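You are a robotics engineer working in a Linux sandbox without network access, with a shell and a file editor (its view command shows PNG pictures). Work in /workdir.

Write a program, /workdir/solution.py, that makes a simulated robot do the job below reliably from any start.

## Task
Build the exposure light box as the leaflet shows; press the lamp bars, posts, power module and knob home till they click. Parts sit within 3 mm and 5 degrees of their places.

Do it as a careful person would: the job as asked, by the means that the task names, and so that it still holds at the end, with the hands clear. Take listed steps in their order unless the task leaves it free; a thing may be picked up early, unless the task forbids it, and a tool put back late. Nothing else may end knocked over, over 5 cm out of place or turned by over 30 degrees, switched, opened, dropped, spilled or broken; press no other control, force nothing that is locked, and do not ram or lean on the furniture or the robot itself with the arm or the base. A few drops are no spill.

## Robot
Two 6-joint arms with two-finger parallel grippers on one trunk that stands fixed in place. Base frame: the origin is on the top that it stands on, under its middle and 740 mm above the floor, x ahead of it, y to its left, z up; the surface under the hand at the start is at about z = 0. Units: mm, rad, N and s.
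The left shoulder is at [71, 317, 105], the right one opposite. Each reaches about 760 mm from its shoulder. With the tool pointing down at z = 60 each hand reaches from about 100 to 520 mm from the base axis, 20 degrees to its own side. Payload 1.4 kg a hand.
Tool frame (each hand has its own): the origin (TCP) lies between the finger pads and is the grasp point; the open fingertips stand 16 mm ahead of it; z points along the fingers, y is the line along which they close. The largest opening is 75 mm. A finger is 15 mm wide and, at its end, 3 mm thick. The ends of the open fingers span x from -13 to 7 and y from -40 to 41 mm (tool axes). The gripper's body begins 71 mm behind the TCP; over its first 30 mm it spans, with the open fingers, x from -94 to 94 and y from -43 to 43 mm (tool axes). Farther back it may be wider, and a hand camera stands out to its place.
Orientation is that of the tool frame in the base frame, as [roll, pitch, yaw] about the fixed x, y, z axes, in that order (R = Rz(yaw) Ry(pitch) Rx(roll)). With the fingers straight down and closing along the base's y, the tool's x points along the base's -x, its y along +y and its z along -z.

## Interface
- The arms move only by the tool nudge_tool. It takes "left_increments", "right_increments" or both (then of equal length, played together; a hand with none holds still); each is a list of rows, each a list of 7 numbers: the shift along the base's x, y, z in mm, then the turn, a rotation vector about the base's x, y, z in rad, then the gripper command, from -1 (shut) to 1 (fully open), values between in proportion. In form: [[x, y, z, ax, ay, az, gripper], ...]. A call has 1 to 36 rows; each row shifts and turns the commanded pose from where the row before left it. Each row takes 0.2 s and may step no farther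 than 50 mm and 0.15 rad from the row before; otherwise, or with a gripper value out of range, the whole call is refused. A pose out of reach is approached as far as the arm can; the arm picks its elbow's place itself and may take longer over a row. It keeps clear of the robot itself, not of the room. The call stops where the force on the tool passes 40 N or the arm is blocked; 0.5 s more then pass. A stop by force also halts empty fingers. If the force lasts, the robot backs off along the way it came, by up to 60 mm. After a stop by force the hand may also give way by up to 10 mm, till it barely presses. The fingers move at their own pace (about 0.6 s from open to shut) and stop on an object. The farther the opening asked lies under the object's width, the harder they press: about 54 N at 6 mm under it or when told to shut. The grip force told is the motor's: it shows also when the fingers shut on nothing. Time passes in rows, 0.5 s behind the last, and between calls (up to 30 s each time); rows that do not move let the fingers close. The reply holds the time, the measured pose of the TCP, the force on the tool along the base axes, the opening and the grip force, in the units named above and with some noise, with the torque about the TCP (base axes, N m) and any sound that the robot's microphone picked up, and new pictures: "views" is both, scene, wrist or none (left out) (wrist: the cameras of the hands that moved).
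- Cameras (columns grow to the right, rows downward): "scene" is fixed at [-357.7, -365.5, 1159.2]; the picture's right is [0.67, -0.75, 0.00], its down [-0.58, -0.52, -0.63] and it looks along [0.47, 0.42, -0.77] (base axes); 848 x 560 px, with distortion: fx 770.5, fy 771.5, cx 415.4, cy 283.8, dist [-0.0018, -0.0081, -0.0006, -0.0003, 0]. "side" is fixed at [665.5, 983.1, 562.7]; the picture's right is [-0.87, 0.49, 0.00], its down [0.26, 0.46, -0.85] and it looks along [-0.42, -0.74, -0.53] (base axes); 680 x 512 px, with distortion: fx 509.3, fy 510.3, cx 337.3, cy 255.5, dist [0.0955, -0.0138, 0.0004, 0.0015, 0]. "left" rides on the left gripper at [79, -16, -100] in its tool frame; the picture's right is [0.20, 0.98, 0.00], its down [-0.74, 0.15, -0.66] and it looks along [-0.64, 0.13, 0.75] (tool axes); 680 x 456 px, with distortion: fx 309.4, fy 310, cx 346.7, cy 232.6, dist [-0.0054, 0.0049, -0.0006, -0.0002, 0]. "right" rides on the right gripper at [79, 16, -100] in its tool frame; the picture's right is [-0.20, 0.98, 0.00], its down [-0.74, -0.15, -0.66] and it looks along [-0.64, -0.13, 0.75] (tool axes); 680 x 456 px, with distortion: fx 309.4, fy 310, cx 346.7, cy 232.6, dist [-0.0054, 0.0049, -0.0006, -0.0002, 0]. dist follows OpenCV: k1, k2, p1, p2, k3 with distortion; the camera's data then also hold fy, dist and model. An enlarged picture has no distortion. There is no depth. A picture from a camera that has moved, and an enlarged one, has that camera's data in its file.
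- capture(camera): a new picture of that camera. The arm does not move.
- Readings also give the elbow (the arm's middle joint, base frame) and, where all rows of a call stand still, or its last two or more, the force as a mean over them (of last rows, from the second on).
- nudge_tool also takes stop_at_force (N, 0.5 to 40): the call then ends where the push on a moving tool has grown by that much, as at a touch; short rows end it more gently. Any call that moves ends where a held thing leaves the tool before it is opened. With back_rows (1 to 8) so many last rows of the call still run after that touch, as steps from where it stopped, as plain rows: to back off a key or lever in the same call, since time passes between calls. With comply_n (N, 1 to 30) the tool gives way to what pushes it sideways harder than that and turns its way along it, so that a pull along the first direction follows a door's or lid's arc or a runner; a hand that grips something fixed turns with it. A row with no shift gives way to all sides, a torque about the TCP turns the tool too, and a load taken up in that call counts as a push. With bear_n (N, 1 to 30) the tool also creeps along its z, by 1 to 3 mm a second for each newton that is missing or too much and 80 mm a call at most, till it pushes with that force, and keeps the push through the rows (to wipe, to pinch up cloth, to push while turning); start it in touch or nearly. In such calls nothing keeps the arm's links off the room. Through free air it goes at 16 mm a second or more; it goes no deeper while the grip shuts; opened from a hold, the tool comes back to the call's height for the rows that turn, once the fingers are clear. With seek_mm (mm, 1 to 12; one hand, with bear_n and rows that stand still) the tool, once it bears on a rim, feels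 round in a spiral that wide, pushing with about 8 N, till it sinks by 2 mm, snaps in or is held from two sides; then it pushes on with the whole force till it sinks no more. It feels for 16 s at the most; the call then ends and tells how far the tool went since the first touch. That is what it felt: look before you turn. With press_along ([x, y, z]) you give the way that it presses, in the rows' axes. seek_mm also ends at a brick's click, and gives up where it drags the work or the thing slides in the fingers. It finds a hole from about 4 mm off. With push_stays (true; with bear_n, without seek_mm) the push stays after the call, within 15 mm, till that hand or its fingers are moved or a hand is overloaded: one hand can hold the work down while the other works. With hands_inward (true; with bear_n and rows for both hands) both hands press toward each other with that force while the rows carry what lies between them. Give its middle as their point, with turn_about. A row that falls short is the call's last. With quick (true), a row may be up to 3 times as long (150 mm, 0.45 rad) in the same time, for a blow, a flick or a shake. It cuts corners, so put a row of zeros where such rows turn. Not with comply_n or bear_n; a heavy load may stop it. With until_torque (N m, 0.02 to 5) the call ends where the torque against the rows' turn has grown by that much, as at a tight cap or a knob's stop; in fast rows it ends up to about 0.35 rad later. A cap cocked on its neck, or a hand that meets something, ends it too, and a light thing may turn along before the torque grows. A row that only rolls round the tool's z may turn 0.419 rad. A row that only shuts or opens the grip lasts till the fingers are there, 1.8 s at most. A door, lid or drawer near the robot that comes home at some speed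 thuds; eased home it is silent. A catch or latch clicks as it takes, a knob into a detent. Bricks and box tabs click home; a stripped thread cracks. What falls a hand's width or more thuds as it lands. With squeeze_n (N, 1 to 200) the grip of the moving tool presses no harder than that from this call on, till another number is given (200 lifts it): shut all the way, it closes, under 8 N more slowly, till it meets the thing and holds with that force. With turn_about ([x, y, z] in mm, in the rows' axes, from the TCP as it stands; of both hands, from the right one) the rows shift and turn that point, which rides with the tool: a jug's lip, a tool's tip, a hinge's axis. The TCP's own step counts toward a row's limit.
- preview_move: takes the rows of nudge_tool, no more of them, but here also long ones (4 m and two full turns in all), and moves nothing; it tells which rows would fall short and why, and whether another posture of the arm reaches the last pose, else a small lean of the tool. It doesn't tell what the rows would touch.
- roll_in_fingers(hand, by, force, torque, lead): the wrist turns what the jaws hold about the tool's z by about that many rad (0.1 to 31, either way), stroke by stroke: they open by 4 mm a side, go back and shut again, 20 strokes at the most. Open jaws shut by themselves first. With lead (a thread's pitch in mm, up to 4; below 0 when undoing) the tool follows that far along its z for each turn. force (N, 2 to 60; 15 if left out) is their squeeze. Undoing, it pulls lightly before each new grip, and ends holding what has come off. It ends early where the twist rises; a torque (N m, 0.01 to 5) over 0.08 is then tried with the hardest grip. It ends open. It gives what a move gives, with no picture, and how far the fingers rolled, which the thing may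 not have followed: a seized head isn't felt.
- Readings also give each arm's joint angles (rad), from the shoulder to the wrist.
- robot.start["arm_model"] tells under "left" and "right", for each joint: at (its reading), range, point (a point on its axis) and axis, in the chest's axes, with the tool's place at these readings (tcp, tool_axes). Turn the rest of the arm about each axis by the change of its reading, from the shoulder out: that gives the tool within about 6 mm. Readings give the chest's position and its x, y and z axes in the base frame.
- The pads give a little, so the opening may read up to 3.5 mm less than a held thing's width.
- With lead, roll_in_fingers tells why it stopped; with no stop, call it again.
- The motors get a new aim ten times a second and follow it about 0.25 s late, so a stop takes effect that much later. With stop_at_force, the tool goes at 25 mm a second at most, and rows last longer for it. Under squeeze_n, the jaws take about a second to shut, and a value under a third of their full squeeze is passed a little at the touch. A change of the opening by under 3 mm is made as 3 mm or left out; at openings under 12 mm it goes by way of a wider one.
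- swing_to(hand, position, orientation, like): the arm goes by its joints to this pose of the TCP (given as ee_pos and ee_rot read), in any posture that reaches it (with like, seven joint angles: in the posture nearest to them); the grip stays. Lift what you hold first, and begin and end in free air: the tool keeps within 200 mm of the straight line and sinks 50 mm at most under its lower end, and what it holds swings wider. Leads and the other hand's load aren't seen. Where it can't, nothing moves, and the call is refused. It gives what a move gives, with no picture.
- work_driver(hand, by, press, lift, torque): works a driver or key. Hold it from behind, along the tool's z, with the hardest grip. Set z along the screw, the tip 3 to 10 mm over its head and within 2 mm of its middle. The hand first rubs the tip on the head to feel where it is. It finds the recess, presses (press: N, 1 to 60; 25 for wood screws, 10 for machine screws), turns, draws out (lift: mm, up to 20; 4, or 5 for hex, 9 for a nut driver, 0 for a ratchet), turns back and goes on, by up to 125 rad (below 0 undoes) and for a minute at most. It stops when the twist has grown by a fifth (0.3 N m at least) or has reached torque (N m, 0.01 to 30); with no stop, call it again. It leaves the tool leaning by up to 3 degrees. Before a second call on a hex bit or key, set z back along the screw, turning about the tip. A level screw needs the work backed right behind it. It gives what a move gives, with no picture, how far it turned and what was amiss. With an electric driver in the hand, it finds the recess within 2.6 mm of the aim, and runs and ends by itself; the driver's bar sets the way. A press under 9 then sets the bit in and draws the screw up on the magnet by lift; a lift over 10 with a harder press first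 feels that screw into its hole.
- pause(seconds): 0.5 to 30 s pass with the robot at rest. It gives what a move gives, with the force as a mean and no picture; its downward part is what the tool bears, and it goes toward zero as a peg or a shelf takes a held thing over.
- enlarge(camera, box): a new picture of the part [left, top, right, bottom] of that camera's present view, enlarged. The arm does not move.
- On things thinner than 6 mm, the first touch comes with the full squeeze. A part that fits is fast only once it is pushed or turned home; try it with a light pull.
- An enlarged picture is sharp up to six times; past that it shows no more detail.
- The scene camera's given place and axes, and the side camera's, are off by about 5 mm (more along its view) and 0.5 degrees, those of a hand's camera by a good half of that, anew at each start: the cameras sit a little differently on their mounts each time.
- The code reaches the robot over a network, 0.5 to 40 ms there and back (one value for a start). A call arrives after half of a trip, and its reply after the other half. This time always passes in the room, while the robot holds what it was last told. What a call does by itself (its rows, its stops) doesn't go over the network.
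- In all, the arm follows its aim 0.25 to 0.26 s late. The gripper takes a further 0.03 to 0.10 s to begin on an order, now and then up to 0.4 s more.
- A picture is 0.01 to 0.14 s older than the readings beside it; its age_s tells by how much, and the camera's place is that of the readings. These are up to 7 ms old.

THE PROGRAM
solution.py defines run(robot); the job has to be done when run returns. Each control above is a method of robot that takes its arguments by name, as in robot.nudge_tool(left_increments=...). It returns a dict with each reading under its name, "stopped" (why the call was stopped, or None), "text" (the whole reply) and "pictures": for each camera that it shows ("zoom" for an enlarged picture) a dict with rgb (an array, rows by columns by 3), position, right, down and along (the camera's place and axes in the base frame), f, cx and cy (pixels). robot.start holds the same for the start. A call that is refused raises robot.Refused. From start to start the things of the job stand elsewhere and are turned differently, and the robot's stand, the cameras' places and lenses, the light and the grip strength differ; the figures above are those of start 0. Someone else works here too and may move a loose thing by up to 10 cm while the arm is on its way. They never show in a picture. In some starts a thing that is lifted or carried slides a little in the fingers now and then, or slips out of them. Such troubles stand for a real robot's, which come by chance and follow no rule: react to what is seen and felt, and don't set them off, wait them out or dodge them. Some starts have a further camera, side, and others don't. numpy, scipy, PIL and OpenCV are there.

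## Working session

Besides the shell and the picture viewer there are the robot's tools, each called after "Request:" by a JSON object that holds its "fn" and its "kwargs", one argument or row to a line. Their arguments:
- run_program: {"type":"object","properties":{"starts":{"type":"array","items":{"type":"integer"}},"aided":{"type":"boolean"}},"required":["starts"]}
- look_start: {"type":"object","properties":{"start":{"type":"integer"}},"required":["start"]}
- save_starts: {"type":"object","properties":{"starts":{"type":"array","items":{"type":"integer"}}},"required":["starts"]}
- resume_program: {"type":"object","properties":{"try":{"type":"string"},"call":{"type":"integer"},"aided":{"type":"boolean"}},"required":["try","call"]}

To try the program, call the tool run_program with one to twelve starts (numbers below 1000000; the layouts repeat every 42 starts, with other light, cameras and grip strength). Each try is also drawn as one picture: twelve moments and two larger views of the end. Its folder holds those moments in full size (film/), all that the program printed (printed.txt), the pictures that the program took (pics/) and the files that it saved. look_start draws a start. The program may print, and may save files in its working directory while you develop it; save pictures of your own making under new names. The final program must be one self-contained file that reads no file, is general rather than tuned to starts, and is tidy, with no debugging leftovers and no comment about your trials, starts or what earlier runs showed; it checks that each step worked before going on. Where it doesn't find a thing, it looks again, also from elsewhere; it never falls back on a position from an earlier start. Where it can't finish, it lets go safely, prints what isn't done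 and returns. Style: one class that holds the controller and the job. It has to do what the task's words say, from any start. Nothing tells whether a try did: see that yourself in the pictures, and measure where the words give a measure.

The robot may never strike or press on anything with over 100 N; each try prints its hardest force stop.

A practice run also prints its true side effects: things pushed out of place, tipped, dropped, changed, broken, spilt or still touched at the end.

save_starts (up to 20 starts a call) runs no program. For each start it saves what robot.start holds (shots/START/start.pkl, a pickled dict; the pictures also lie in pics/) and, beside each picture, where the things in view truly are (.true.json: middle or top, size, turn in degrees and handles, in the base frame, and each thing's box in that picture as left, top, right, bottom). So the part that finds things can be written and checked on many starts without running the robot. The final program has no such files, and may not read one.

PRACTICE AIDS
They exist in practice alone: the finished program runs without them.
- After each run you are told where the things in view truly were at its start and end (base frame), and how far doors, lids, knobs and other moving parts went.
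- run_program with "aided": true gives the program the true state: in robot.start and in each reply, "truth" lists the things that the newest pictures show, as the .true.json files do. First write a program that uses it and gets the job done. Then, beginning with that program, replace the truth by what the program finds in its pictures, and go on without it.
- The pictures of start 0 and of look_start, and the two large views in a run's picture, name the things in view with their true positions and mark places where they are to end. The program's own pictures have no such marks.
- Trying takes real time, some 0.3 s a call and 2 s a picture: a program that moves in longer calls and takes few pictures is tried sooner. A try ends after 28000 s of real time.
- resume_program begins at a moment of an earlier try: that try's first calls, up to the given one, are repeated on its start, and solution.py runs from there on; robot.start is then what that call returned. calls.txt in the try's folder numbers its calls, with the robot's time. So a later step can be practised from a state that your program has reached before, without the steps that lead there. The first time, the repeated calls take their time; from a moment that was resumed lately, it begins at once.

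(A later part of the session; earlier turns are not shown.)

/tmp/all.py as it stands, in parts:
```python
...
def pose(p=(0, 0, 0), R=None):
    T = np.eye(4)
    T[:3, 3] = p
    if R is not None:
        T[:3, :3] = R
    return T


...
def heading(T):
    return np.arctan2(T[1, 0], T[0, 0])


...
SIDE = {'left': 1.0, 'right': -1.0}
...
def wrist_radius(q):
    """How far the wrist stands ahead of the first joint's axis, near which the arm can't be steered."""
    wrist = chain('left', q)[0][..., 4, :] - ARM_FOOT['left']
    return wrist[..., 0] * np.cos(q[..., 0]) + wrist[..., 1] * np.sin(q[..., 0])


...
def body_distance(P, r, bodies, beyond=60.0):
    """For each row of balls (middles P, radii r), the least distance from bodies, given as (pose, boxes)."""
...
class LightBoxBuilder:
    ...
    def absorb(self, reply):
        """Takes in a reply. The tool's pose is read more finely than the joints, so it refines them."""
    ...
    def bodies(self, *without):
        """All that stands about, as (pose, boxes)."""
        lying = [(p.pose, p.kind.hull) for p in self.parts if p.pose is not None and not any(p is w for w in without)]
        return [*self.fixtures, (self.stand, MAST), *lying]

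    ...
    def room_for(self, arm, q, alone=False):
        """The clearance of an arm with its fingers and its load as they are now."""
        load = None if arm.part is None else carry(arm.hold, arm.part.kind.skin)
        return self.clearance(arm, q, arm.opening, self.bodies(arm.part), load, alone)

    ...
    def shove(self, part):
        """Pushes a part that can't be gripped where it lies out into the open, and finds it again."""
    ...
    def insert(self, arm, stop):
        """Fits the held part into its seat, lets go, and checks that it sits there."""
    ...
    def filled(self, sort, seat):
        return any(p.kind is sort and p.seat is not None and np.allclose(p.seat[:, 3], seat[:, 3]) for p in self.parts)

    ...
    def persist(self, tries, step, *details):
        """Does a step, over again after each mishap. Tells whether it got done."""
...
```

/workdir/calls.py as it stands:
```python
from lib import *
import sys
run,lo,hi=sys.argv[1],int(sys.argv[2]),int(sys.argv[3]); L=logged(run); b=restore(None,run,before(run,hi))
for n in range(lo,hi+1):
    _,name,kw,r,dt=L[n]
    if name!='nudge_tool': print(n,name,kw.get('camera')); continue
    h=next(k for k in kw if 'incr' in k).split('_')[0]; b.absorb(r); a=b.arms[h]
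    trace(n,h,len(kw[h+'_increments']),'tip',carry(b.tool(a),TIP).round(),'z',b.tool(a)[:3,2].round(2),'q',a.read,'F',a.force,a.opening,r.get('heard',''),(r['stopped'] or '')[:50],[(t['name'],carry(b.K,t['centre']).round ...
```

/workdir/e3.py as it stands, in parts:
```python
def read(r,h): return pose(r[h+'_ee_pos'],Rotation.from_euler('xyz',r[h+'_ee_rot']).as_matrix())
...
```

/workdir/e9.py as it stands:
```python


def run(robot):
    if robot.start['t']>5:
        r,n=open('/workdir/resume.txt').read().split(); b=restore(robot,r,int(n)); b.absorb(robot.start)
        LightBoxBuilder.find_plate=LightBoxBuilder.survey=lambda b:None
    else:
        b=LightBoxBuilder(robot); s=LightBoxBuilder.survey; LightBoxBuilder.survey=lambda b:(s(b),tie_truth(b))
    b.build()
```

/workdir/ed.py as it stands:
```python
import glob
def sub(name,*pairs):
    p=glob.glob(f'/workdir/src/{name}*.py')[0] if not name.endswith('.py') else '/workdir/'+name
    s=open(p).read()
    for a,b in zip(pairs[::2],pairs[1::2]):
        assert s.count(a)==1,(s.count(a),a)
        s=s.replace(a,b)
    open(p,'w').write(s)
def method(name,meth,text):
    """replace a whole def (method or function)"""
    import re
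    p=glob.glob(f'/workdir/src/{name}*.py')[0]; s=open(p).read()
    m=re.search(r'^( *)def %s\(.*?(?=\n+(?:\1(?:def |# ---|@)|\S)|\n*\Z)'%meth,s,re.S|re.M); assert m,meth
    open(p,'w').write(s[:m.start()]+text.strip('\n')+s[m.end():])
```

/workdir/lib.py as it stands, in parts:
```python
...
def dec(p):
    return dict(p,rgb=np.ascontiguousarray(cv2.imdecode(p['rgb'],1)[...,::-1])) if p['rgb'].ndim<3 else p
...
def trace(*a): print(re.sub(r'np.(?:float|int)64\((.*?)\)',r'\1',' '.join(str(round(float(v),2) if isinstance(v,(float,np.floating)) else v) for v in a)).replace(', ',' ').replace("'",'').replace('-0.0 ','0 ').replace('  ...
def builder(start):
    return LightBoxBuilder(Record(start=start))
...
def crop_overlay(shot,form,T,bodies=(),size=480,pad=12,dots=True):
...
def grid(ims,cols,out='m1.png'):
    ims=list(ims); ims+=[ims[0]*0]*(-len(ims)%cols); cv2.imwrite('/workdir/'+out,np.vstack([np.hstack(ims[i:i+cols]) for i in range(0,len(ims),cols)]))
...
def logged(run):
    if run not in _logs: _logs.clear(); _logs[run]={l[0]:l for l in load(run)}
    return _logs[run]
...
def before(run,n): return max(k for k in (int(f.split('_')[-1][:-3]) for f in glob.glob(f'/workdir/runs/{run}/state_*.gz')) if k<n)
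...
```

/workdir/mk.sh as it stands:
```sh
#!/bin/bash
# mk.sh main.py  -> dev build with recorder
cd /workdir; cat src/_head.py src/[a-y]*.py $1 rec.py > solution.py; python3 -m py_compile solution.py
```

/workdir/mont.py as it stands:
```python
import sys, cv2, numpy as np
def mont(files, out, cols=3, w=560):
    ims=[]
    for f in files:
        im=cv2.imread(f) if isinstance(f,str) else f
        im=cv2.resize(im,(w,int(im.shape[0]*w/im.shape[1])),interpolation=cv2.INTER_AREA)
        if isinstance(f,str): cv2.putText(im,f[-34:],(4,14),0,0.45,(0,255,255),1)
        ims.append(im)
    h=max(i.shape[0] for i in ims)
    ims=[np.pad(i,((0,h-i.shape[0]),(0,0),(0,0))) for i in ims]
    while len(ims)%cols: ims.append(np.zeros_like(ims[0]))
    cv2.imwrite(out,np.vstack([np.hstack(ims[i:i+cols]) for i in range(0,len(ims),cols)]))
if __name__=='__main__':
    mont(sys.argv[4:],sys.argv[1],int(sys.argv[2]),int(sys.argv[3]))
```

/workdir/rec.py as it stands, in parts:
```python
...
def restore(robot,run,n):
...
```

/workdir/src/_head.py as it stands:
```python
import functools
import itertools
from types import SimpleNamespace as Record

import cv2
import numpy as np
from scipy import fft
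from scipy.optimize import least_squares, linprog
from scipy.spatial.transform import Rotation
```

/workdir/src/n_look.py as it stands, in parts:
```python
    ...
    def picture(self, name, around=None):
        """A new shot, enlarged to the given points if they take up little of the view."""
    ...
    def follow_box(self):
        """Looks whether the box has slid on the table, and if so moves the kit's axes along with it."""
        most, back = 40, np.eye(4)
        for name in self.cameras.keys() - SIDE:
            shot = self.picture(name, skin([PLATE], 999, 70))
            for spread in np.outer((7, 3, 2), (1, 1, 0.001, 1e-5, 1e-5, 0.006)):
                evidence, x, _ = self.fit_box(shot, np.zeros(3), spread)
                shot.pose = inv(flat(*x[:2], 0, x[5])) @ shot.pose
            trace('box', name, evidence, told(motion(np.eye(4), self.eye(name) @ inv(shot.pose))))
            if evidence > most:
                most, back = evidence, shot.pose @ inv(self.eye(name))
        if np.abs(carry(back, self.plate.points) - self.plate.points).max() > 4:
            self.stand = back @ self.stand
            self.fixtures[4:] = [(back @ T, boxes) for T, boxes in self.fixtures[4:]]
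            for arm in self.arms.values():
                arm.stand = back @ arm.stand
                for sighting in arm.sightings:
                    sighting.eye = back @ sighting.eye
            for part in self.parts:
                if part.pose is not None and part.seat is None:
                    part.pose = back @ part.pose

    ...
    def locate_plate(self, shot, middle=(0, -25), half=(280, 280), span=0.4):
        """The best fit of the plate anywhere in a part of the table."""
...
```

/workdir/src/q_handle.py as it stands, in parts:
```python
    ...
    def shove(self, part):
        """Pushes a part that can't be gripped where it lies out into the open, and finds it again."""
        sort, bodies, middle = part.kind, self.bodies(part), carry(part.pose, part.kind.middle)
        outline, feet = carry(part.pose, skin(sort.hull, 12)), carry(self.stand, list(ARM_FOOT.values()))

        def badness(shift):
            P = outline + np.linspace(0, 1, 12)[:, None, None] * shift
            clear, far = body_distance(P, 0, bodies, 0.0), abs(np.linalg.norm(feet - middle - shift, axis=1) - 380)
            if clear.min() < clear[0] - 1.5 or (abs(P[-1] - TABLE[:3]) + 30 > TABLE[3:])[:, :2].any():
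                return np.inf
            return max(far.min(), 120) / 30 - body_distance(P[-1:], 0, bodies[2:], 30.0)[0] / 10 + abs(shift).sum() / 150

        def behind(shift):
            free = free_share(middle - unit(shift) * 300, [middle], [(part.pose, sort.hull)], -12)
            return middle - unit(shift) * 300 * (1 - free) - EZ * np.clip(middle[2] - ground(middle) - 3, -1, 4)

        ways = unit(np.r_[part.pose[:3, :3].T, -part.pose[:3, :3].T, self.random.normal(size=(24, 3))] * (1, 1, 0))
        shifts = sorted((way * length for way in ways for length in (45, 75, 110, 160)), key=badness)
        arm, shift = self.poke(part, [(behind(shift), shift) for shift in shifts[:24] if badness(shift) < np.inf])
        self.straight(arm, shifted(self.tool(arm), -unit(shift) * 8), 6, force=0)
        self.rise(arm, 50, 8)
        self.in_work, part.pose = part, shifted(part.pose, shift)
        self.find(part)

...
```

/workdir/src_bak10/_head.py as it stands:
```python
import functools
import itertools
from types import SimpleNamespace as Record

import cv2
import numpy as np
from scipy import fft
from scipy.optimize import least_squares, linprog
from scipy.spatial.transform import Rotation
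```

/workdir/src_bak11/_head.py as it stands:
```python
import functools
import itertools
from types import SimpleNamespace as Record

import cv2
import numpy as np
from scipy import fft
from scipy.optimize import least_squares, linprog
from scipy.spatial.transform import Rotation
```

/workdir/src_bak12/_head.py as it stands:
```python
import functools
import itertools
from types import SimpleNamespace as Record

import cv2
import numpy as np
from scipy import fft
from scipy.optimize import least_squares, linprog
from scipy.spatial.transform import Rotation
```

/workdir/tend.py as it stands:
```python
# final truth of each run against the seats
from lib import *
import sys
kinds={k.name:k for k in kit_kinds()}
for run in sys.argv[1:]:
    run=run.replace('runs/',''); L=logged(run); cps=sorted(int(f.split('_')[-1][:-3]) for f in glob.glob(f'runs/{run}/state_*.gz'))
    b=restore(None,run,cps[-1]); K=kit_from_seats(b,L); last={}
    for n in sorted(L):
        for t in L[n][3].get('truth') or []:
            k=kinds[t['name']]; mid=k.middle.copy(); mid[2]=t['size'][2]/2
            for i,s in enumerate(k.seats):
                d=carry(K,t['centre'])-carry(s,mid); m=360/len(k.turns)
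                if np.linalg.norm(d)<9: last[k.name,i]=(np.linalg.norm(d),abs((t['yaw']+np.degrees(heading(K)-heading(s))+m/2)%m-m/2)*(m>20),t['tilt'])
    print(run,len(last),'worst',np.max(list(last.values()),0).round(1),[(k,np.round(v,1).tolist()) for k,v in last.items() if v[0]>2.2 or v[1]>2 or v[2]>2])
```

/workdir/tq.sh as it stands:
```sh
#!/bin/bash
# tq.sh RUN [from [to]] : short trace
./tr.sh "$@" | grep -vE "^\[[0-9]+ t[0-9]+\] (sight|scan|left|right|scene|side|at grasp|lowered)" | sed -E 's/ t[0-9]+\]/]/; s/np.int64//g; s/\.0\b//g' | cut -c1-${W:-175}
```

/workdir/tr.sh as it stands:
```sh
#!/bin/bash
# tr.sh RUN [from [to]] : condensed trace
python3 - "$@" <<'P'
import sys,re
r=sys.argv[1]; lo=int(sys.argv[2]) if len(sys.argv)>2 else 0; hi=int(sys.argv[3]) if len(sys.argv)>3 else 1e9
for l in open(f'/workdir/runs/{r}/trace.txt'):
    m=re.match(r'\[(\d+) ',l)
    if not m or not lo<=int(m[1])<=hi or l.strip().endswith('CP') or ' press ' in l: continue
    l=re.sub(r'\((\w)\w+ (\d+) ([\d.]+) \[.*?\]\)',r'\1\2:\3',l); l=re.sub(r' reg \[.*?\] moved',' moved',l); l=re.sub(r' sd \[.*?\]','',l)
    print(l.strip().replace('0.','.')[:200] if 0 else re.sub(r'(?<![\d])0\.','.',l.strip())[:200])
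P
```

```bash
cd /workdir && sed -i 's/for name in self.cameras.keys() - SIDE:/for name in sorted(self.cameras.keys() - SIDE):/' src/n_look.py && grep -n " CP" runs/030_start69/trace.txt | sed -n 8,24p | tr '\n' ' '; echo; time python3 t61.py 030_start68 660 2; grep -E "DROP|MISHAP|plan long|study|at grasp" runs/030_start86/trace.txt | awk -F'[][ ]' '$2>860 && $2<960' | cut -c1-220; cat > t67.py <<'E'
from lib import *
import lib,sys,time
run,n=sys.argv[1],int(sys.argv[2]); b=restore(None,run,before(run,n))
for m in 'fingers come_over settle straight rise find'.split(): setattr(b,m,lambda *a,**k:0)
p=b.in_work; T=p.pose; print(T)
for i in range(3): t=time.time(); p.pose=T; b.shove(p); print(time.time()-t)
E
python3 t67.py 030_start69 372
```

```text
78:[162 t363] CP 81:[165 t374] CP 88:[181 t396] CP 101:[215 t439] CP 104:[219 t452] CP 110:[238 t477] CP 112:[245 t498] CP 116:[250 t509] CP 122:[267 t527] CP 133:[297 t565] CP 138:[309 t625] CP 143:[333 t725] CP 147:[345 t791] CP 153:[370 t852] CP 157:[381 t907] CP 162:[406 t1010] CP 166:[417 t1065] CP 
part [ 211.43 -255.19   14.  ] base [165.41 -17.94  14.78] [[-0.01 -1.0 -0.02] [0.08 -0.02 1.0] [-1.0 0.01 0.08]]
left put 726 534 498 7.34
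left take 4328 1088 490 8.99
right put 424 224 212 6.23
right take 4312 1090 508 8.99
plan timer knob 10.5 [(left [211.0 -255.0 14.0] 6 8.5 [0 0 0]) (left [-148.0 -189.0 24.0] 10 8.5 5.8) (left [-148.0 -189.0 24.0] 50 6.9 5.8) (left [70.0 -120.0 46.0] 40 3.9 0.0)]
True
[868 t1376] at grasp [-3.77  3.8   9.39]
[871 t1381] at grasp [-2.92  3.03  9.52]
[874 t1386] at grasp [0.67 3.34 8.35]
[877 t1392] at grasp [0.66 2.41 8.22]
[878 t1393] MISHAP RuntimeError(the fingers do not get round the long wall)
[881 t1397] plan long wall 9.59 [(right [-200.0 -138.0 23.0] 46 8.7 [0 0 0]) (right [0.0 80.0 94.0] 16 16.5 7.5)]
[911 t1495] study [202 130] 0.87 0.74 [(scene 358 0.87 [-0.6 -0.2 1.1]) (left 258 0.87 [-0.1 0 0.1]) (side 149 0.88 [0.5 -0.1 0.0]) (left 221 0.88 [-0.1 -0.1 0.4])] [ 0.13 -0.84  0.52] true ([0.1 -0.1 -0.4] 0.2 59)
[911 t1495] plan long wall 9.78 [(right [-198.0 -130.0 23.0] 61 13.6 [0 0 0]) (right [0.0 80.0 94.0] 19 13.1 7.5)]
[915 t1507] plan long wall 9.78 [(right [-198.0 -130.0 23.0] 61 13.8 [0 0 0]) (right [0.0 80.0 94.0] 19 13.1 7.5)]
[925 t1523] at grasp [ 0.31  4.76 16.96]
[928 t1528] at grasp [ 1.14  5.91 16.53]
[931 t1534] at grasp [ 2.    4.16 16.54]
[934 t1539] at grasp [ 0.65  2.22 17.2 ]
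[935 t1540] MISHAP RuntimeError(the fingers do not get round the long wall)
[938 t1544] plan long wall 10.15 [(right [-198.0 -130.0 23.0] 67 6.9 [0 0 0]) (right [0.0 80.0 94.0] 34 19.6 7.5)]
[942 t1552] plan long wall 10.14 [(right [-198.0 -130.0 23.0] 68 6.6 [0 0 0]) (right [0.0 80.0 94.0] 34 19.6 7.5)]
[952 t1569] at grasp [-3.24  5.83 18.76]
[955 t1574] at grasp [-1.82  3.5  18.93]
[958 t1580] at grasp [ 0.02  2.37 18.81]
[[  0.03  -1.    -0.01 131.8 ]
 [  1.     0.03  -0.   -31.61]
 [  0.    -0.01   1.     9.21]
 [  0.     0.     0.     1.  ]]
poke left 3.4 [ 129.46 -118.58   13.2 ] [ 1.19 44.98  0.  ] [-57.1 20.7 110.0 44.6 -15.6 -29.2] 4.09
13.242693662643433
poke right 4.44 [ 127.7  -118.53   13.2 ] [ 2.1  44.95 -0.  ] [643.1 -171.8 273.0 -5.3 -46.4 133.1] 20.25
10.309938907623291
poke left 3.48 [ 129.46 -118.58   13.2 ] [ 1.19 44.98  0.  ] [-56.0 21.8 110.1 41.5 -11.4 -26.8] 5.08
11.662449598312378
real	0m19.184s
user	0m19.139s
sys	0m0.165s
```

```bash
cd /workdir && cat > /tmp/p4.py <<'E'
import sys,re; sys.path.insert(0,'/workdir')
from ed import *
sub('q_',"""            return max(far.min(), 120) / 30 - body_distance(P[-1:], 0, bodies[2:], 30.0)[0] / 10 + abs(shift).sum() / 150
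""","""            free = body_distance(P[-1, :, None], 0, bodies[2:], 30.0).mean()
            return max(far.min(), 120) / 30 - free / 5 + np.linalg.norm(shift) / 150
""","(45, 75, 110, 160)","(50, 85, 120, 160)")
E
python3 /tmp/p4.py; python3 t67.py 030_start69 372; cat > e14.py <<'E'


def run(robot):
    """practice: resume, fill the next open seat of the part in work"""
    r,n=open('/workdir/resume.txt').read().split(); b=restore(robot,r,int(n)); b.absorb(robot.start)
    k=b.in_work.kind; seat=next(s for s in k.seats if not b.filled(k,s))
    print(b.persist(5,b.fill,k,seat))
E
echo "030_start69 370" > resume.txt; ./mk.sh e14.py; sed -n 369,373p runs/030_start69/calls.txt | cut -c1-150; cat e13.py
```

```text
[[  0.03  -1.    -0.01 131.8 ]
 [  1.     0.03  -0.   -31.61]
 [  0.    -0.01   1.     9.21]
 [  0.     0.     0.     1.  ]]
poke left 3.43 [134.05  55.36  13.2 ] [  -4.22 -159.94   -0.  ] [-55.5 52.8 110.1 40.9 -13.4 -25.8] 5.33
13.535707473754883
poke left 3.39 [134.05  55.36  13.2 ] [  -4.22 -159.94   -0.  ] [-56.0 53.8 110.2 37.0 -14.2 -26.8] 9.28
8.662513494491577
poke left 3.39 [134.05  55.36  13.2 ] [  -4.22 -159.94   -0.  ] [-55.2 54.3 110.3 36.1 -10.5 -27.1] 10.52
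7.050458192825317
369 851.6 s nudge_tool
370 851.6 s enlarge
371 883.2 s nudge_tool
372 887.8 s nudge_tool
373 889.3 s nudge_tool


def run(robot):
    b=LightBoxBuilder(robot); b.find_plate(); b.survey(); tie_truth(b)
    for sort in (b.kinds[4],b.kinds[5],b.kinds[0]):
        for _ in range(4):
            if any(a.part for a in b.arms.values()): break
            b.advance(sort,sort.seats[-1])
        arm=next(a for a in b.arms.values() if a.part); o=b.other(arm); part=arm.part
        b.travel(arm,np.array([-SIDE[arm.name]*0.7,0.1,0.0,0.9,0,0.0]),rest=2); b.sight_hold(arm); checkpoint(b)
        h=sort.skin.max(0)
        for k in range(3):
            lines=[]
            pts=carry(part.pose,skin([solid(h[0]*(1 if k<2 else -1),0,0,h[2],20,20)],999))
            want=part.pose[:3,:3]@unit([(0.2,1,0.0),(-1,.6,0.1),(.6,1,.5)][k]); 
            def worth(q,seen,sight):
                far,line=np.linalg.norm(sight.mean(1),axis=1),unit(sight.mean(1))
                return seen.mean(1)**3*np.exp(3*np.abs(line@want))/np.maximum(far,200)
            b.post(o,b.vantage(o,pts,worth,40,of=part,alone=False)[0])
            for z in (0,h[2])[:1+(h[2]>30)]:
                s=b.picture(o.name,carry(part.pose,skin([solid(h[0]*(1 if k<2 else -1),0,z-10,z+10,20,20)],999)))
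                trace('corner',sort.name,k,z,unit(carry(inv(part.pose),s.pose[:3,3])-(h[0]*(1 if k<2 else -1),0,z)))
        b.park(o); b.put_down(arm,arm.source) if sort.stands else (b.come_over(arm,arm.source.pose@inv(arm.hold),40),b.settle(arm,shifted(arm.source.pose@inv(arm.hold),EZ*22)),b.put_down(arm,arm.source))
```

Request:
{"fn": "resume_program", "kwargs": {
  "try": "030_start69",
  "call": 370,
  "aided": true
}}

```text
start 69: the program ran to its end; ended at 1041 s after 88 calls; force stops 0; side effects: none; picture: runs/031_start69/film.png
truly, at the start (base frame, mm): short wall middle [248.0, 553.0, 41.0], turned -93.0 degrees; short wall middle [282.0, 551.0, 41.0], turned -93.0 degrees; long wall middle [316.0, 550.0, 41.0], turned -93.0 degrees; long wall middle [350.0, 548.0, 41.0], turned -93.0 degrees; glass top middle [502.0, 612.0, 17.0], turned 5.0 degrees; pressure lid middle [459.0, -3.0, 28.0], turned -93.0 degrees; lamp bar middle [170.0, -106.0, 14.0], turned 123.0 degrees; lamp bar middle [269.0, 12.0, 17.0], turned -93.0 degrees; lamp bar middle [518.0, -135.0, 17.0], turned -178.0 degrees; lamp bar middle [356.0, 7.0, 17.0], turned -93.0 degrees; corner post middle [250.0, -133.0, 52.0], turned -93.0 degrees; corner post middle [305.0, -135.0, 52.0], turned -93.0 degrees; corner post middle [360.0, -138.0, 52.0], turned -93.0 degrees; corner post middle [415.0, -141.0, 52.0], turned -93.0 degrees; power module middle [138.0, 111.0, 12.0], turned -95.0 degrees; timer knob middle [248.0, 193.0, 19.0], turned -93.0 degrees
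truly, at the end (base frame, mm): short wall middle [248.0, 553.0, 41.0], turned -93.0 degrees; short wall middle [282.0, 552.0, 41.0], turned -93.0 degrees; long wall middle [316.0, 550.0, 41.0], turned -93.0 degrees; long wall middle [350.0, 548.0, 41.0], turned -93.0 degrees; glass top middle [502.0, 612.0, 17.0], turned 5.0 degrees; pressure lid middle [459.0, -3.0, 28.0], turned -93.0 degrees; lamp bar middle [464.0, 253.0, 36.0], turned 87.0 degrees; lamp bar middle [392.0, 256.0, 36.0], turned -93.0 degrees; lamp bar middle [428.0, 254.0, 36.0], turned 87.0 degrees; lamp bar middle [500.0, 251.0, 36.0], turned -93.0 degrees; corner post middle [250.0, -133.0, 52.0], turned -93.0 degrees; corner post middle [305.0, -135.0, 52.0], turned -93.0 degrees; corner post middle [360.0, -138.0, 52.0], turned -93.0 degrees; corner post middle [415.0, -141.0, 52.0], turned -93.0 degrees; power module middle [138.0, 111.0, 12.0], turned -95.0 degrees; timer knob middle [248.0, 193.0, 19.0], turned -93.0 degrees
Mishap: no arm could take a lamp bar as it lay
True
```

```bash
cd /workdir && W=230 ./tq.sh 031_start69 | grep -vE "make out|hold|press"
```

```text
[377] poke left 3.48 [134.05  55.36  13.2 ] [  -4.22 -159.94   -.  ] [2.3 9.4 6.1 2.7 -.2 -.5] 10.11
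[402] study [52 52 52 44 31 14 10 -4 -37 52 214 31 44 104 -7 -15 -12] .93 .9 [r286:.97 s219:.95 l227:.86 l183:.91] [. . 1.] true ([ -.6 .3] -.1 0)
[402] MISHAP RuntimeError(no arm could take a lamp bar as it lay)
[405] box scene 241.4 [.2 .1 0  0 -]
[406] box side 189.86 [.1 .8 0  0 -.1]
[406] plan lamp bar 2.1 [(left [127 -173 9] 10 8.8 [0 0 0]) (left [ -54 33] 10 3.5 )]
[410] inspect lamp bar [132] .93 .92 [l214:.93 s186:.93 s158:.93] moved [ 0 -.1 0 -.2 -.1] true ([0 -.6 .2] -.2 0)
[410] plan lamp bar 2.1 [(left [127 -172 9] 10 8.7 [0 0 0]) (left [ -54 33] 10 3.5 )]
[421] shut 14.8 [-.4 1.1 -.3 0 -.1 -.1]
[427] plan lamp bar .69 [(left [ -54 33] 10 3.4 )]
[443] land 0 [.2 .3 -3.4 -.1 -.1 -.1] 3.32 [-.4  .5  .1]
[458] SEATED lamp bar True [ .2 0 .2 0 -.1]
```

```bash
cd /workdir && ./mk.sh e9.py && timeout 500 python3 mock.py 2 MISHAP
```

```text
Mishap: 'M' object has no attribute 'enlarge'
70 MISHAP Traceback (most recent call last):
  File "/tmp/all.py" line 2428 in persist
    step(*details)
    ~~~~^^^^^^^^^^
  File "/tmp/all.py" line 2437 in withdraw
    self.recover()
    ~~~~~~~~~~~~^^
  File "/tmp/all.py" line 2409 in recover
    self.follow_box()
    ~~~~~~~~~~~~~~~^^
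  File "/tmp/all.py" line 1430 in follow_box
    shot = self.picture(name skin([PLATE] 999 70))
  File "/tmp/all.py" line 1380 in picture
    reply = self.robot.enlarge(camera=name box=box) if box else self.robot.capture(camera=name)
            ^^^^^^^^^^^^^^^^^^
AttributeError: M object has no attribute enlarge

Mishap: 'M' object has no attribute 'enlarge'
70 MISHAP Traceback (most recent call last):
  File "/tmp/all.py" line 2427 in persist
    self.recover()
    ~~~~~~~~~~~~^^
  File "/tmp/all.py" line 2409 in recover
    self.follow_box()
    ~~~~~~~~~~~~~~~^^
  File "/tmp/all.py" line 1430 in follow_box
    shot = self.picture(name skin([PLATE] 999 70))
  File "/tmp/all.py" line 1380 in picture
    reply = self.robot.enlarge(camera=name box=box) if box else self.robot.capture(camera=name)
            ^^^^^^^^^^^^^^^^^^
AttributeError: M object has no attribute enlarge

Mishap: 'M' object has no attribute 'enlarge'
70 MISHAP Traceback (most recent call last):
  File "/tmp/all.py" line 2427 in persist
    self.recover()
    ~~~~~~~~~~~~^^
  File "/tmp/all.py" line 2409 in recover
    self.follow_box()
    ~~~~~~~~~~~~~~~^^
  File "/tmp/all.py" line 1430 in follow_box
    shot = self.picture(name skin([PLATE] 999 70))
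  File "/tmp/all.py" line 1380 in picture
    reply = self.robot.enlarge(camera=name box=box) if box else self.robot.capture(camera=name)
            ^^^^^^^^^^^^^^^^^^
AttributeError: M object has no attribute enlarge

The hands could not be taken clear.
The light box is built.
2 ok 453 calls 791 s; cpu 70 6 detours
```

Request:
{"fn": "run_program", "kwargs": {
  "starts": [44,46,49,45,47,105],
  "aided": true
}}

```text
start 44: the program ran to its end; ended at 1486 s after 1159 calls; force stops 0; side effects: none; picture: runs/032_start44/film.png
truly, at the start (base frame, mm): short wall middle [225.0, 90.0, 41.0], turned -83.0 degrees; short wall middle [259.0, 94.0, 41.0], turned -83.0 degrees; long wall middle [293.0, 99.0, 41.0], turned -83.0 degrees; long wall middle [326.0, 103.0, 41.0], turned -83.0 degrees; glass top middle [443.0, 118.0, 17.0], turned -83.0 degrees; pressure lid middle [530.0, -420.0, 28.0], turned -83.0 degrees; lamp bar middle [520.0, -641.0, 8.0], turned 21.0 degrees; lamp bar middle [265.0, -471.0, 16.0], turned 16.0 degrees; lamp bar middle [384.0, -434.0, 17.0], turned -83.0 degrees; lamp bar middle [427.0, -428.0, 17.0], turned -83.0 degrees; corner post middle [347.0, -585.0, 52.0], turned -83.0 degrees; corner post middle [402.0, -578.0, 52.0], turned -83.0 degrees; corner post middle [456.0, -571.0, 52.0], turned -83.0 degrees; corner post middle [511.0, -564.0, 52.0], turned -83.0 degrees; power module middle [69.0, -103.0, 12.0], turned 38.0 degrees; timer knob middle [175.0, 13.0, 10.0], turned -153.0 degrees
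truly, at the end (base frame, mm): short wall middle [459.0, -66.0, 63.0], turned -173.0 degrees; short wall middle [487.0, -274.0, 63.0], turned -173.0 degrees; long wall middle [552.0, -160.0, 63.0], turned -83.0 degrees; long wall middle [394.0, -180.0, 63.0], turned -83.0 degrees; glass top middle [473.0, -170.0, 101.0], turned -83.0 degrees; pressure lid middle [472.0, -169.0, 118.0], turned -82.0 degrees; lamp bar middle [419.0, -177.0, 36.0], turned 97.0 degrees; lamp bar middle [526.0, -163.0, 36.0], turned -83.0 degrees; lamp bar middle [491.0, -168.0, 36.0], turned -83.0 degrees; lamp bar middle [455.0, -173.0, 36.0], turned -82.0 degrees; corner post middle [539.0, -56.0, 62.0], turned 7.0 degrees; corner post middle [565.0, -264.0, 62.0], turned -83.0 degrees; corner post middle [380.0, -76.0, 62.0], turned -83.0 degrees; corner post middle [407.0, -285.0, 62.0], turned -83.0 degrees; power module middle [347.0, -131.0, 38.0], turned 97.0 degrees; timer knob middle [363.0, -255.0, 44.0], turned 135.0 degrees
The light box is built.

start 46: the program ran to its end; ended at 1230 s after 958 calls; force stops 0; side effects: none; picture: runs/032_start46/film.png
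truly, at the start (base frame, mm): short wall middle [159.0, 38.0, 41.0], turned -84.0 degrees; short wall middle [193.0, 41.0, 41.0], turned -84.0 degrees; long wall middle [227.0, 45.0, 41.0], turned -84.0 degrees; long wall middle [261.0, 48.0, 41.0], turned -84.0 degrees; glass top middle [378.0, 60.0, 17.0], turned -84.0 degrees; pressure lid middle [449.0, -481.0, 28.0], turned -84.0 degrees; lamp bar middle [184.0, -594.0, 14.0], turned -109.0 degrees; lamp bar middle [258.0, -495.0, 17.0], turned -84.0 degrees; lamp bar middle [325.0, -705.0, 14.0], turned -25.0 degrees; lamp bar middle [346.0, -486.0, 17.0], turned -84.0 degrees; corner post middle [261.0, -640.0, 52.0], turned -84.0 degrees; corner post middle [316.0, -635.0, 52.0], turned -84.0 degrees; corner post middle [370.0, -630.0, 52.0], turned -84.0 degrees; corner post middle [425.0, -624.0, 52.0], turned -84.0 degrees; power module middle [74.0, -475.0, 12.0], turned 165.0 degrees; timer knob middle [39.0, -145.0, 10.0], turned 100.0 degrees
truly, at the end (base frame, mm): short wall middle [388.0, -125.0, 63.0], turned -174.0 degrees; short wall middle [408.0, -334.0, 63.0], turned -174.0 degrees; long wall middle [319.0, -237.0, 63.0], turned -84.0 degrees; long wall middle [479.0, -222.0, 63.0], turned -84.0 degrees; glass top middle [399.0, -230.0, 101.0], turned -84.0 degrees; pressure lid middle [399.0, -229.0, 118.0], turned 96.0 degrees; lamp bar middle [452.0, -224.0, 36.0], turned -84.0 degrees; lamp bar middle [417.0, -228.0, 36.0], turned -84.0 degrees; lamp bar middle [345.0, -235.0, 36.0], turned 95.0 degrees; lamp bar middle [381.0, -231.0, 36.0], turned -84.0 degrees; corner post middle [468.0, -117.0, 62.0], turned 5.0 degrees; corner post middle [489.0, -326.0, 62.0], turned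 5.0 degrees; corner post middle [309.0, -133.0, 62.0], turned 5.0 degrees; corner post middle [329.0, -342.0, 62.0], turned 6.0 degrees; power module middle [274.0, -187.0, 38.0], turned -85.0 degrees; timer knob middle [286.0, -311.0, 44.0], turned 73.0 degrees
The light box is built.

start 49: the program ran to its end; ended at 1312 s after 1005 calls; force stops 0; side effects: none; picture: runs/032_start49/film.png
truly, at the start (base frame, mm): short wall middle [247.0, 575.0, 41.0], turned -91.0 degrees; short wall middle [281.0, 575.0, 41.0], turned -91.0 degrees; long wall middle [315.0, 574.0, 41.0], turned -91.0 degrees; long wall middle [349.0, 573.0, 41.0], turned -91.0 degrees; glass top middle [467.0, 571.0, 17.0], turned -91.0 degrees; pressure lid middle [493.0, -15.0, 28.0], turned 178.0 degrees; lamp bar middle [156.0, -193.0, 8.0], turned 154.0 degrees; lamp bar middle [282.0, 34.0, 17.0], turned -91.0 degrees; lamp bar middle [326.0, 34.0, 17.0], turned -91.0 degrees; lamp bar middle [370.0, 33.0, 17.0], turned -91.0 degrees; corner post middle [268.0, -110.0, 52.0], turned -91.0 degrees; corner post middle [323.0, -111.0, 52.0], turned -91.0 degrees; corner post middle [378.0, -113.0, 52.0], turned -91.0 degrees; corner post middle [433.0, -114.0, 52.0], turned -91.0 degrees; power module middle [144.0, 435.0, 12.0], turned 175.0 degrees; timer knob middle [172.0, 110.0, 10.0], turned -2.0 degrees
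truly, at the end (base frame, mm): short wall middle [455.0, 387.0, 63.0], turned 179.0 degrees; short wall middle [451.0, 176.0, 63.0], turned 179.0 degrees; long wall middle [533.0, 279.0, 63.0], turned 89.0 degrees; long wall middle [373.0, 284.0, 63.0], turned 89.0 degrees; glass top middle [454.0, 282.0, 101.0], turned -91.0 degrees; pressure lid middle [454.0, 282.0, 118.0], turned -91.0 degrees; lamp bar middle [399.0, 282.0, 36.0], turned -91.0 degrees; lamp bar middle [507.0, 280.0, 36.0], turned -91.0 degrees; lamp bar middle [471.0, 281.0, 36.0], turned -91.0 degrees; lamp bar middle [435.0, 281.0, 36.0], turned -91.0 degrees; corner post middle [535.0, 384.0, 62.0], turned -2.0 degrees; corner post middle [531.0, 174.0, 62.0], turned -1.0 degrees; corner post middle [376.0, 388.0, 62.0], turned -1.0 degrees; corner post middle [371.0, 178.0, 62.0], turned -2.0 degrees; power module middle [334.0, 339.0, 38.0], turned 89.0 degrees; timer knob middle [332.0, 214.0, 44.0], turned 54.0 degrees
Mishap: the glass top is not where it was
The light box is built.

start 45: the program ran to its end; ended at 1399 s after 1006 calls; force stops 0; side effects: none; picture: runs/032_start45/film.png
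truly, at the start (base frame, mm): short wall middle [184.0, 587.0, 41.0], turned -85.0 degrees; short wall middle [218.0, 590.0, 41.0], turned -85.0 degrees; long wall middle [252.0, 592.0, 41.0], turned -85.0 degrees; long wall middle [286.0, 595.0, 41.0], turned -85.0 degrees; glass top middle [403.0, 605.0, 17.0], turned -85.0 degrees; pressure lid middle [466.0, 63.0, 28.0], turned -85.0 degrees; lamp bar middle [186.0, 16.0, 14.0], turned -142.0 degrees; lamp bar middle [287.0, -52.0, 17.0], turned -169.0 degrees; lamp bar middle [319.0, 56.0, 17.0], turned -85.0 degrees; lamp bar middle [275.0, -197.0, 8.0], turned -33.0 degrees; corner post middle [276.0, -93.0, 52.0], turned -85.0 degrees; corner post middle [330.0, -88.0, 52.0], turned -85.0 degrees; corner post middle [385.0, -84.0, 52.0], turned -85.0 degrees; corner post middle [440.0, -79.0, 52.0], turned -85.0 degrees; power module middle [87.0, 453.0, 12.0], turned 19.0 degrees; timer knob middle [110.0, 111.0, 10.0], turned -24.0 degrees
truly, at the end (base frame, mm): short wall middle [411.0, 421.0, 63.0], turned -175.0 degrees; short wall middle [428.0, 211.0, 63.0], turned -175.0 degrees; long wall middle [499.0, 323.0, 63.0], turned 95.0 degrees; long wall middle [340.0, 310.0, 63.0], turned 94.0 degrees; glass top middle [420.0, 316.0, 101.0], turned -86.0 degrees; pressure lid middle [420.0, 316.0, 118.0], turned -85.0 degrees; lamp bar middle [473.0, 320.0, 36.0], turned 94.0 degrees; lamp bar middle [366.0, 311.0, 36.0], turned 95.0 degrees; lamp bar middle [437.0, 317.0, 36.0], turned 95.0 degrees; lamp bar middle [401.0, 314.0, 36.0], turned -85.0 degrees; corner post middle [490.0, 427.0, 62.0], turned 4.0 degrees; corner post middle [508.0, 218.0, 62.0], turned 5.0 degrees; corner post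 middle [331.0, 413.0, 62.0], turned 5.0 degrees; corner post middle [348.0, 204.0, 62.0], turned 5.0 degrees; power module middle [295.0, 360.0, 38.0], turned 95.0 degrees; timer knob middle [306.0, 236.0, 44.0], turned -88.0 degrees
The light box is built.

start 47: the program ran to its end; ended at 193 s after 159 calls; force stops 0; side effects: none; picture: runs/032_start47/film.png
truly, at the start (base frame, mm): short wall middle [244.0, 369.0, 41.0], turned -96.0 degrees; short wall middle [278.0, 366.0, 41.0], turned -96.0 degrees; long wall middle [312.0, 363.0, 41.0], turned -96.0 degrees; long wall middle [346.0, 359.0, 41.0], turned -96.0 degrees; glass top middle [483.0, 387.0, 17.0], turned 175.0 degrees; pressure lid middle [485.0, -306.0, 28.0], turned -97.0 degrees; lamp bar middle [193.0, -168.0, 17.0], turned -96.0 degrees; lamp bar middle [213.0, -437.0, 8.0], turned -151.0 degrees; lamp bar middle [280.0, -177.0, 17.0], turned -96.0 degrees; lamp bar middle [362.0, -163.0, 17.0], turned -76.0 degrees; corner post middle [211.0, -316.0, 52.0], turned -96.0 degrees; corner post middle [265.0, -321.0, 52.0], turned -96.0 degrees; corner post middle [320.0, -327.0, 52.0], turned -96.0 degrees; corner post middle [375.0, -332.0, 52.0], turned -96.0 degrees; power module middle [238.0, 134.0, 21.0], turned -96.0 degrees; timer knob middle [239.0, -168.0, 19.0], turned 13.0 degrees
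truly, at the end (base frame, mm): short wall middle [244.0, 369.0, 41.0], turned -96.0 degrees; short wall middle [278.0, 366.0, 41.0], turned -96.0 degrees; long wall middle [312.0, 363.0, 41.0], turned -96.0 degrees; long wall middle [346.0, 359.0, 41.0], turned -96.0 degrees; glass top middle [483.0, 387.0, 17.0], turned 175.0 degrees; pressure lid middle [485.0, -306.0, 28.0], turned -97.0 degrees; lamp bar middle [193.0, -168.0, 17.0], turned -96.0 degrees; lamp bar middle [213.0, -437.0, 8.0], turned -151.0 degrees; lamp bar middle [280.0, -177.0, 17.0], turned -96.0 degrees; lamp bar middle [362.0, -163.0, 17.0], turned -76.0 degrees; corner post middle [211.0, -316.0, 52.0], turned -96.0 degrees; corner post middle [265.0, -321.0, 52.0], turned -96.0 degrees; corner post middle [320.0, -327.0, 52.0], turned -96.0 degrees; corner post middle [375.0, -332.0, 52.0], turned -96.0 degrees; power module middle [238.0, 134.0, 21.0], turned -96.0 degrees; timer knob middle [239.0, -168.0, 19.0], turned 13.0 degrees
 right arm
Looking from elsewhere: no clear way for the right arm
Looking from elsewhere: no clear way for the right arm
Looking from elsewhere: no clear way for the right arm
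Looking from elsewhere: no clear way for the right arm
Looking from elsewhere: no clear way for the right arm
Looking from elsewhere: no clear way for the right arm
Looking from elsewhere: no clear way for the right arm
Looking from elsewhere: no clear way for the right arm
Mishap: the left camera does not make out the plate
Looking from elsewhere: no clear way for the right arm
Looking from elsewhere: no clear way for the right arm
Looking from elsewhere: no clear way for the right arm
Looking from elsewhere: no clear way for the right arm
Looking from elsewhere: no clear way for the right arm
Looking from elsewhere: no clear way for the right arm
Looking from elsewhere: no clear way for the right arm
Looking from elsewhere: no clear way for the right arm
Looking from elsewhere: no clear way for the right arm
Looking from elsewhere: no clear way for the right arm
Looking from elsewhere: no clear way for the right arm
Looking from elsewhere: no clear way for the right arm
Looking from elsewhere: no clear way for the right arm
Looking from elsewhere: no clear way for the right arm
Mishap: the left camera does not make out the plate
Looking from elsewhere: no clear way for the right arm
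Looking from elsewhere: no clear way for the right arm
Looking from elsewhere: no clear way for the right arm
Looking from elsewhere: no clear way for the right arm
Looking from elsewhere: no clear way for the right arm
Looking from elsewhere: no clear way for the right arm
Looking from elsewhere: no clear way for the right arm
Looking from elsewhere: no clear way for the right arm
Looking from elsewhere: no clear way for the right arm
Looking from elsewhere: no clear way for the right arm
Looking from elsewhere: no clear way for the right arm
Looking from elsewhere: no clear way for the right arm
Looking from elsewhere: no clear way for the right arm
Looking from elsewhere: no clear way for the right arm
Mishap: the left camera does not make out the plate
Mishap: no clear way for the right arm
Mishap: no clear way for the right arm
Mishap: no clear way for the right arm
The hands could not be taken clear.
Not fitted: lamp bar, lamp bar, lamp bar, lamp bar, power module, timer knob, corner post, corner post, corner post, corner post, long wall, long wall, short wall, short wall, glass top, pressure lid

start 105: the program ran to its end; ended at 1196 s after 937 calls; force stops 0; side effects: none; picture: runs/032_start105/film.png
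truly, at the start (base frame, mm): short wall middle [271.0, 391.0, 41.0], turned -100.0 degrees; short wall middle [305.0, 385.0, 41.0], turned -100.0 degrees; long wall middle [338.0, 379.0, 41.0], turned -100.0 degrees; long wall middle [371.0, 373.0, 41.0], turned -100.0 degrees; glass top middle [487.0, 352.0, 17.0], turned -100.0 degrees; pressure lid middle [406.0, -187.0, 28.0], turned -100.0 degrees; lamp bar middle [135.0, -147.0, 15.0], turned -44.0 degrees; lamp bar middle [450.0, -454.0, 8.0], turned -59.0 degrees; lamp bar middle [263.0, -156.0, 17.0], turned -100.0 degrees; lamp bar middle [306.0, -164.0, 17.0], turned -100.0 degrees; corner post middle [182.0, -289.0, 52.0], turned -100.0 degrees; corner post middle [236.0, -299.0, 52.0], turned -100.0 degrees; corner post middle [290.0, -309.0, 52.0], turned -100.0 degrees; corner post middle [344.0, -318.0, 52.0], turned -100.0 degrees; power module middle [246.0, 157.0, 21.0], turned -100.0 degrees; timer knob middle [272.0, 275.0, 19.0], turned -39.0 degrees
truly, at the end (base frame, mm): short wall middle [447.0, 171.0, 63.0], turned 170.0 degrees; short wall middle [409.0, -36.0, 63.0], turned 170.0 degrees; long wall middle [506.0, 54.0, 63.0], turned -100.0 degrees; long wall middle [349.0, 83.0, 63.0], turned 80.0 degrees; glass top middle [428.0, 68.0, 101.0], turned -100.0 degrees; pressure lid middle [428.0, 69.0, 118.0], turned -100.0 degrees; lamp bar middle [445.0, 65.0, 36.0], turned -101.0 degrees; lamp bar middle [410.0, 71.0, 36.0], turned 79.0 degrees; lamp bar middle [481.0, 58.0, 36.0], turned -100.0 degrees; lamp bar middle [374.0, 78.0, 36.0], turned -101.0 degrees; corner post middle [525.0, 157.0, 62.0], turned -12.0 degrees; corner post middle [330.0, -21.0, 62.0], turned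 -101.0 degrees; corner post middle [368.0, 186.0, 62.0], turned -102.0 degrees; corner post middle [487.0, -50.0, 62.0], turned -100.0 degrees; power module middle [319.0, 144.0, 38.0], turned -101.0 degrees; timer knob middle [297.0, 21.0, 44.0], turned 69.0 degrees
The light box is built.
```

```bash
cd /workdir && head -5 runs/032_start47/printed.txt; head -12 runs/032_start47/trace.txt | cut -c1-200; python3 tend.py runs/032_start{44,46,49,45,105}; cat > t68.py <<'E'
from lib import *
L=logged('032_start47'); st=L[0][3]; st['pictures']={k:dec(p) for k,p in st['pictures'].items()}; b=builder(st)
for n in range(0,6):
    r=L[n][3]; print(n,L[n][1],[ (r.get(h+'_ee_pos')) for h in SIDE])
for h,a in b.arms.items(): print(h,a.read,b.room_for(a,a.read[None]),wrist_radius(a.read))
E
python3 t68.py; python3 mont.py m1.png 2 700 runs/032_start47/film/$(ls runs/032_start47/film | head -1) runs/032_start47/film/$(ls runs/032_start47/film | sed -n 6p)
```

```text
Mishap: the base plate was not found
Looking from elsewhere: no clear way for the right arm
Looking from elsewhere: no clear way for the right arm
Looking from elsewhere: no clear way for the right arm
Looking from elsewhere: no clear way for the right arm
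[30 t57] MISHAP RuntimeError(the base plate was not found)
[61 t122] travel: no clear way for the left arm
[63 t128] sight left 0 [0. 0. 0. 0. 0. 0.] [ 0.7  -0.34 -0.11  1.35 -0.01  0.01]
[63 t128] travel: no clear way for the left arm
[65 t130] sight left 0 [0. 0. 0. 0. 0. 0.] [ 0.7  -0.34 -0.11  1.35 -0.01  0.01]
[65 t130] travel: no clear way for the left arm
[67 t131] sight left 0 [0. 0. 0. 0. 0. 0.] [ 0.7  -0.34 -0.11  1.35 -0.01  0.01]
[67 t131] travel: no clear way for the left arm
[69 t132] sight left 0 [0. 0. 0. 0. 0. 0.] [ 0.7  -0.34 -0.11  1.35 -0.01  0.01]
[69 t132] travel: no clear way for the left arm
[71 t133] sight left 0 [0. 0. 0. 0. 0. 0.] [ 0.7  -0.34 -0.11  1.35 -0.01  0.01]
[71 t133] travel: no clear way for the left arm
032_start44 16 worst [1.5 0.7 0. ] []
032_start46 16 worst [1.3 0.7 0. ] []
032_start49 16 worst [1.3 0.7 0. ] []
032_start45 16 worst [1.3 0.8 0. ] []
032_start105 16 worst [1.1 1.6 0. ] []
0 start [[397.3, 296.9, 101.6], [397.0, -297.1, 123.2]]
1 nudge_tool [[168.2, 512.2, 298.5], [397.0, -296.9, 123.2]]
2 nudge_tool [[168.2, 512.2, 298.5], [168.0, -512.6, 297.1]]
3 capture [None, None]
4 capture [None, None]
5 capture [None, None]
left [-0.01  0.45 -0.2   1.35 -0.   -0.01] [-44.71] 385.07892775199826
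right [ 0.01  0.46 -0.3   1.45  0.    0.01] [-24.32] 386.56584390108
```

View /workdir/m1.png

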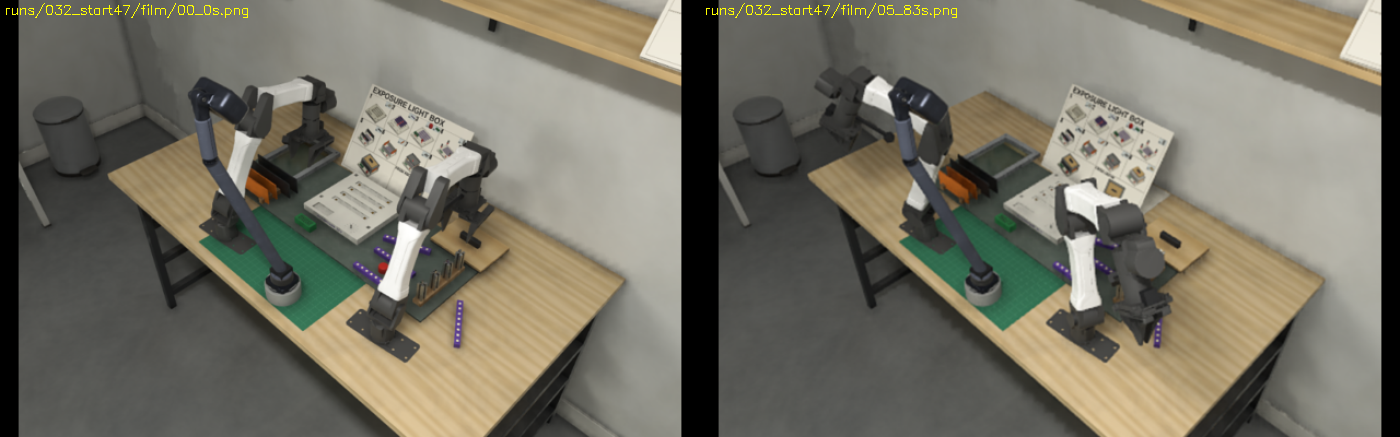

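```bash
cd /workdir && cat > t69.py <<'E'
from lib import *
import sys
L=logged('032_start47'); st=dict(L[0][3]); st['pictures']={k:dec(p) for k,p in st['pictures'].items()}; b=builder(st); cur={}
b.robot=Record(capture=lambda camera:dict(pictures={camera:cur['p']})); ims=[]
for n in range(1,int(sys.argv[1])):
    if L[n][1]=='nudge_tool': b.absorb(L[n][3]); continue
    cur['p']=dec(list(L[n][3]['pictures'].values())[0]); s=b.picture(L[n][2]['camera'])
    f=b.locate_plate(s,(450,0),(480,800),2*np.pi); trace(n,s.name,f.share,f.pose[:3,3],np.degrees(heading(f.pose)),s.noise,s.white)
    if f.share>.4: ims.append(crop_overlay(s,b.plate,f.pose,(),460,30))
grid(ims[:6],3)
E
python3 t69.py 60
```

```text
3 scene 0.53 [ 229.64 -567.94   -3.47] -96.58 0.91 [192.33 175.46 157.69]
4 side 0.4 [ 127.74 -539.86  -33.41] 84.2 0.75 [206.02 185.56 166.55]
5 right 0.16 [ 366.91 -711.68  -30.91] 173.55 0.62 [156.35 147.53 136.98]
6 left 0.36 [138.13 760.4   14.13] -94.63 0.68 [205.13 202.59 188.98]
9 scene 0.48 [ 253.76 -567.11  -30.48] 84.42 0.9 [192.33 175.46 157.69]
10 side 0.39 [ 127.01 -541.07  -32.67] 84.24 0.72 [206.02 185.56 166.55]
11 right 0.27 [  24.25 -753.63   12.83] -3.94 0.65 [156.35 147.53 136.98]
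12 left 0.35 [ 26.49 790.02  16.49] 84.42 0.61 [205.13 202.59 188.98]
15 scene 0.53 [ 230.07 -567.57   -5.02] -96.66 0.92 [192.33 175.46 157.69]
16 side 0.4 [ 127.56 -540.    -33.33] 84.26 0.72 [206.02 185.56 166.55]
17 right 0.25 [691.44  21.55  10.24] 11.54 0.56 [156.35 147.53 136.98]
18 left 0.29 [659.18 114.08  24.3 ] 175.31 0.69 [205.13 202.59 188.98]
21 scene 0.54 [ 233.61 -567.42   -9.17] -96.63 0.9 [192.33 175.46 157.69]
22 side 0.4 [ 127.76 -539.77  -33.46] 84.26 0.73 [206.02 185.56 166.55]
23 right 0.22 [ 385.35 -632.16  -21.4 ] 174.51 0.58 [156.35 147.53 136.98]
24 left 0.4 [466.81  34.18  25.23] -99.66 0.62 [205.13 202.59 188.98]
27 scene 0.53 [ 233.44 -567.44   -8.66] -96.64 0.9 [192.33 175.46 157.69]
28 side 0.38 [ 126.02 -542.02  -31.9 ] 84.37 0.72 [206.02 185.56 166.55]
29 right 0.71 [413.36  52.32 -18.74] 83.62 0.59 [156.35 147.53 136.98]
30 left 0.48 [732.69 462.68   2.92] 79.82 0.68 [205.13 202.59 188.98]
35 scene 0.54 [ 220.89 -569.34    6.67] -95.15 0.89 [192.33 175.46 157.69]
36 side 0.39 [ 129.7  -537.43  -35.07] 83.98 0.76 [206.02 185.56 166.55]
37 right 0.18 [ 374.42 -679.09  -34.86] 174.0 0.63 [156.35 147.53 136.98]
38 left 0.32 [133.06 739.96  -0.56] -95.3 0.69 [205.13 202.59 188.98]
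41 scene 0.48 [ 242.73 -568.25  -17.26] 84.52 0.9 [192.33 175.46 157.69]
42 side 0.38 [ 129.72 -537.49  -35.13] 84.0 0.72 [206.02 185.56 166.55]
43 right 0.25 [  -2.04 -748.55   22.75] -6.31 0.64 [156.35 147.53 136.98]
44 left 0.36 [ 31.63 785.79  13.54] 79.82 0.6 [205.13 202.59 188.98]
47 scene 0.53 [ 287.32 -565.88  -38.01] -96.25 0.91 [192.33 175.46 157.69]
48 side 0.4 [ 126.34 -541.57  -32.22] 84.36 0.72 [206.02 185.56 166.55]
49 right 0.26 [673.08  11.95  16.27] 11.54 0.56 [156.35 147.53 136.98]
50 left 0.3 [658.29 112.75  23.87] 175.18 0.68 [205.13 202.59 188.98]
53 scene 0.54 [ 228.79 -568.3    -3.01] -96.68 0.91 [192.33 175.46 157.69]
54 side 0.39 [ 128.31 -539.15  -33.91] 84.26 0.74 [206.02 185.56 166.55]
55 right 0.23 [ 384.63 -630.62  -20.15] 174.32 0.57 [156.35 147.53 136.98]
56 left 0.43 [468.02  32.04  25.29] -99.53 0.62 [205.13 202.59 188.98]
59 scene 0.51 [ 232.83 -567.13   -8.96] -96.57 0.91 [192.33 175.46 157.69]
```

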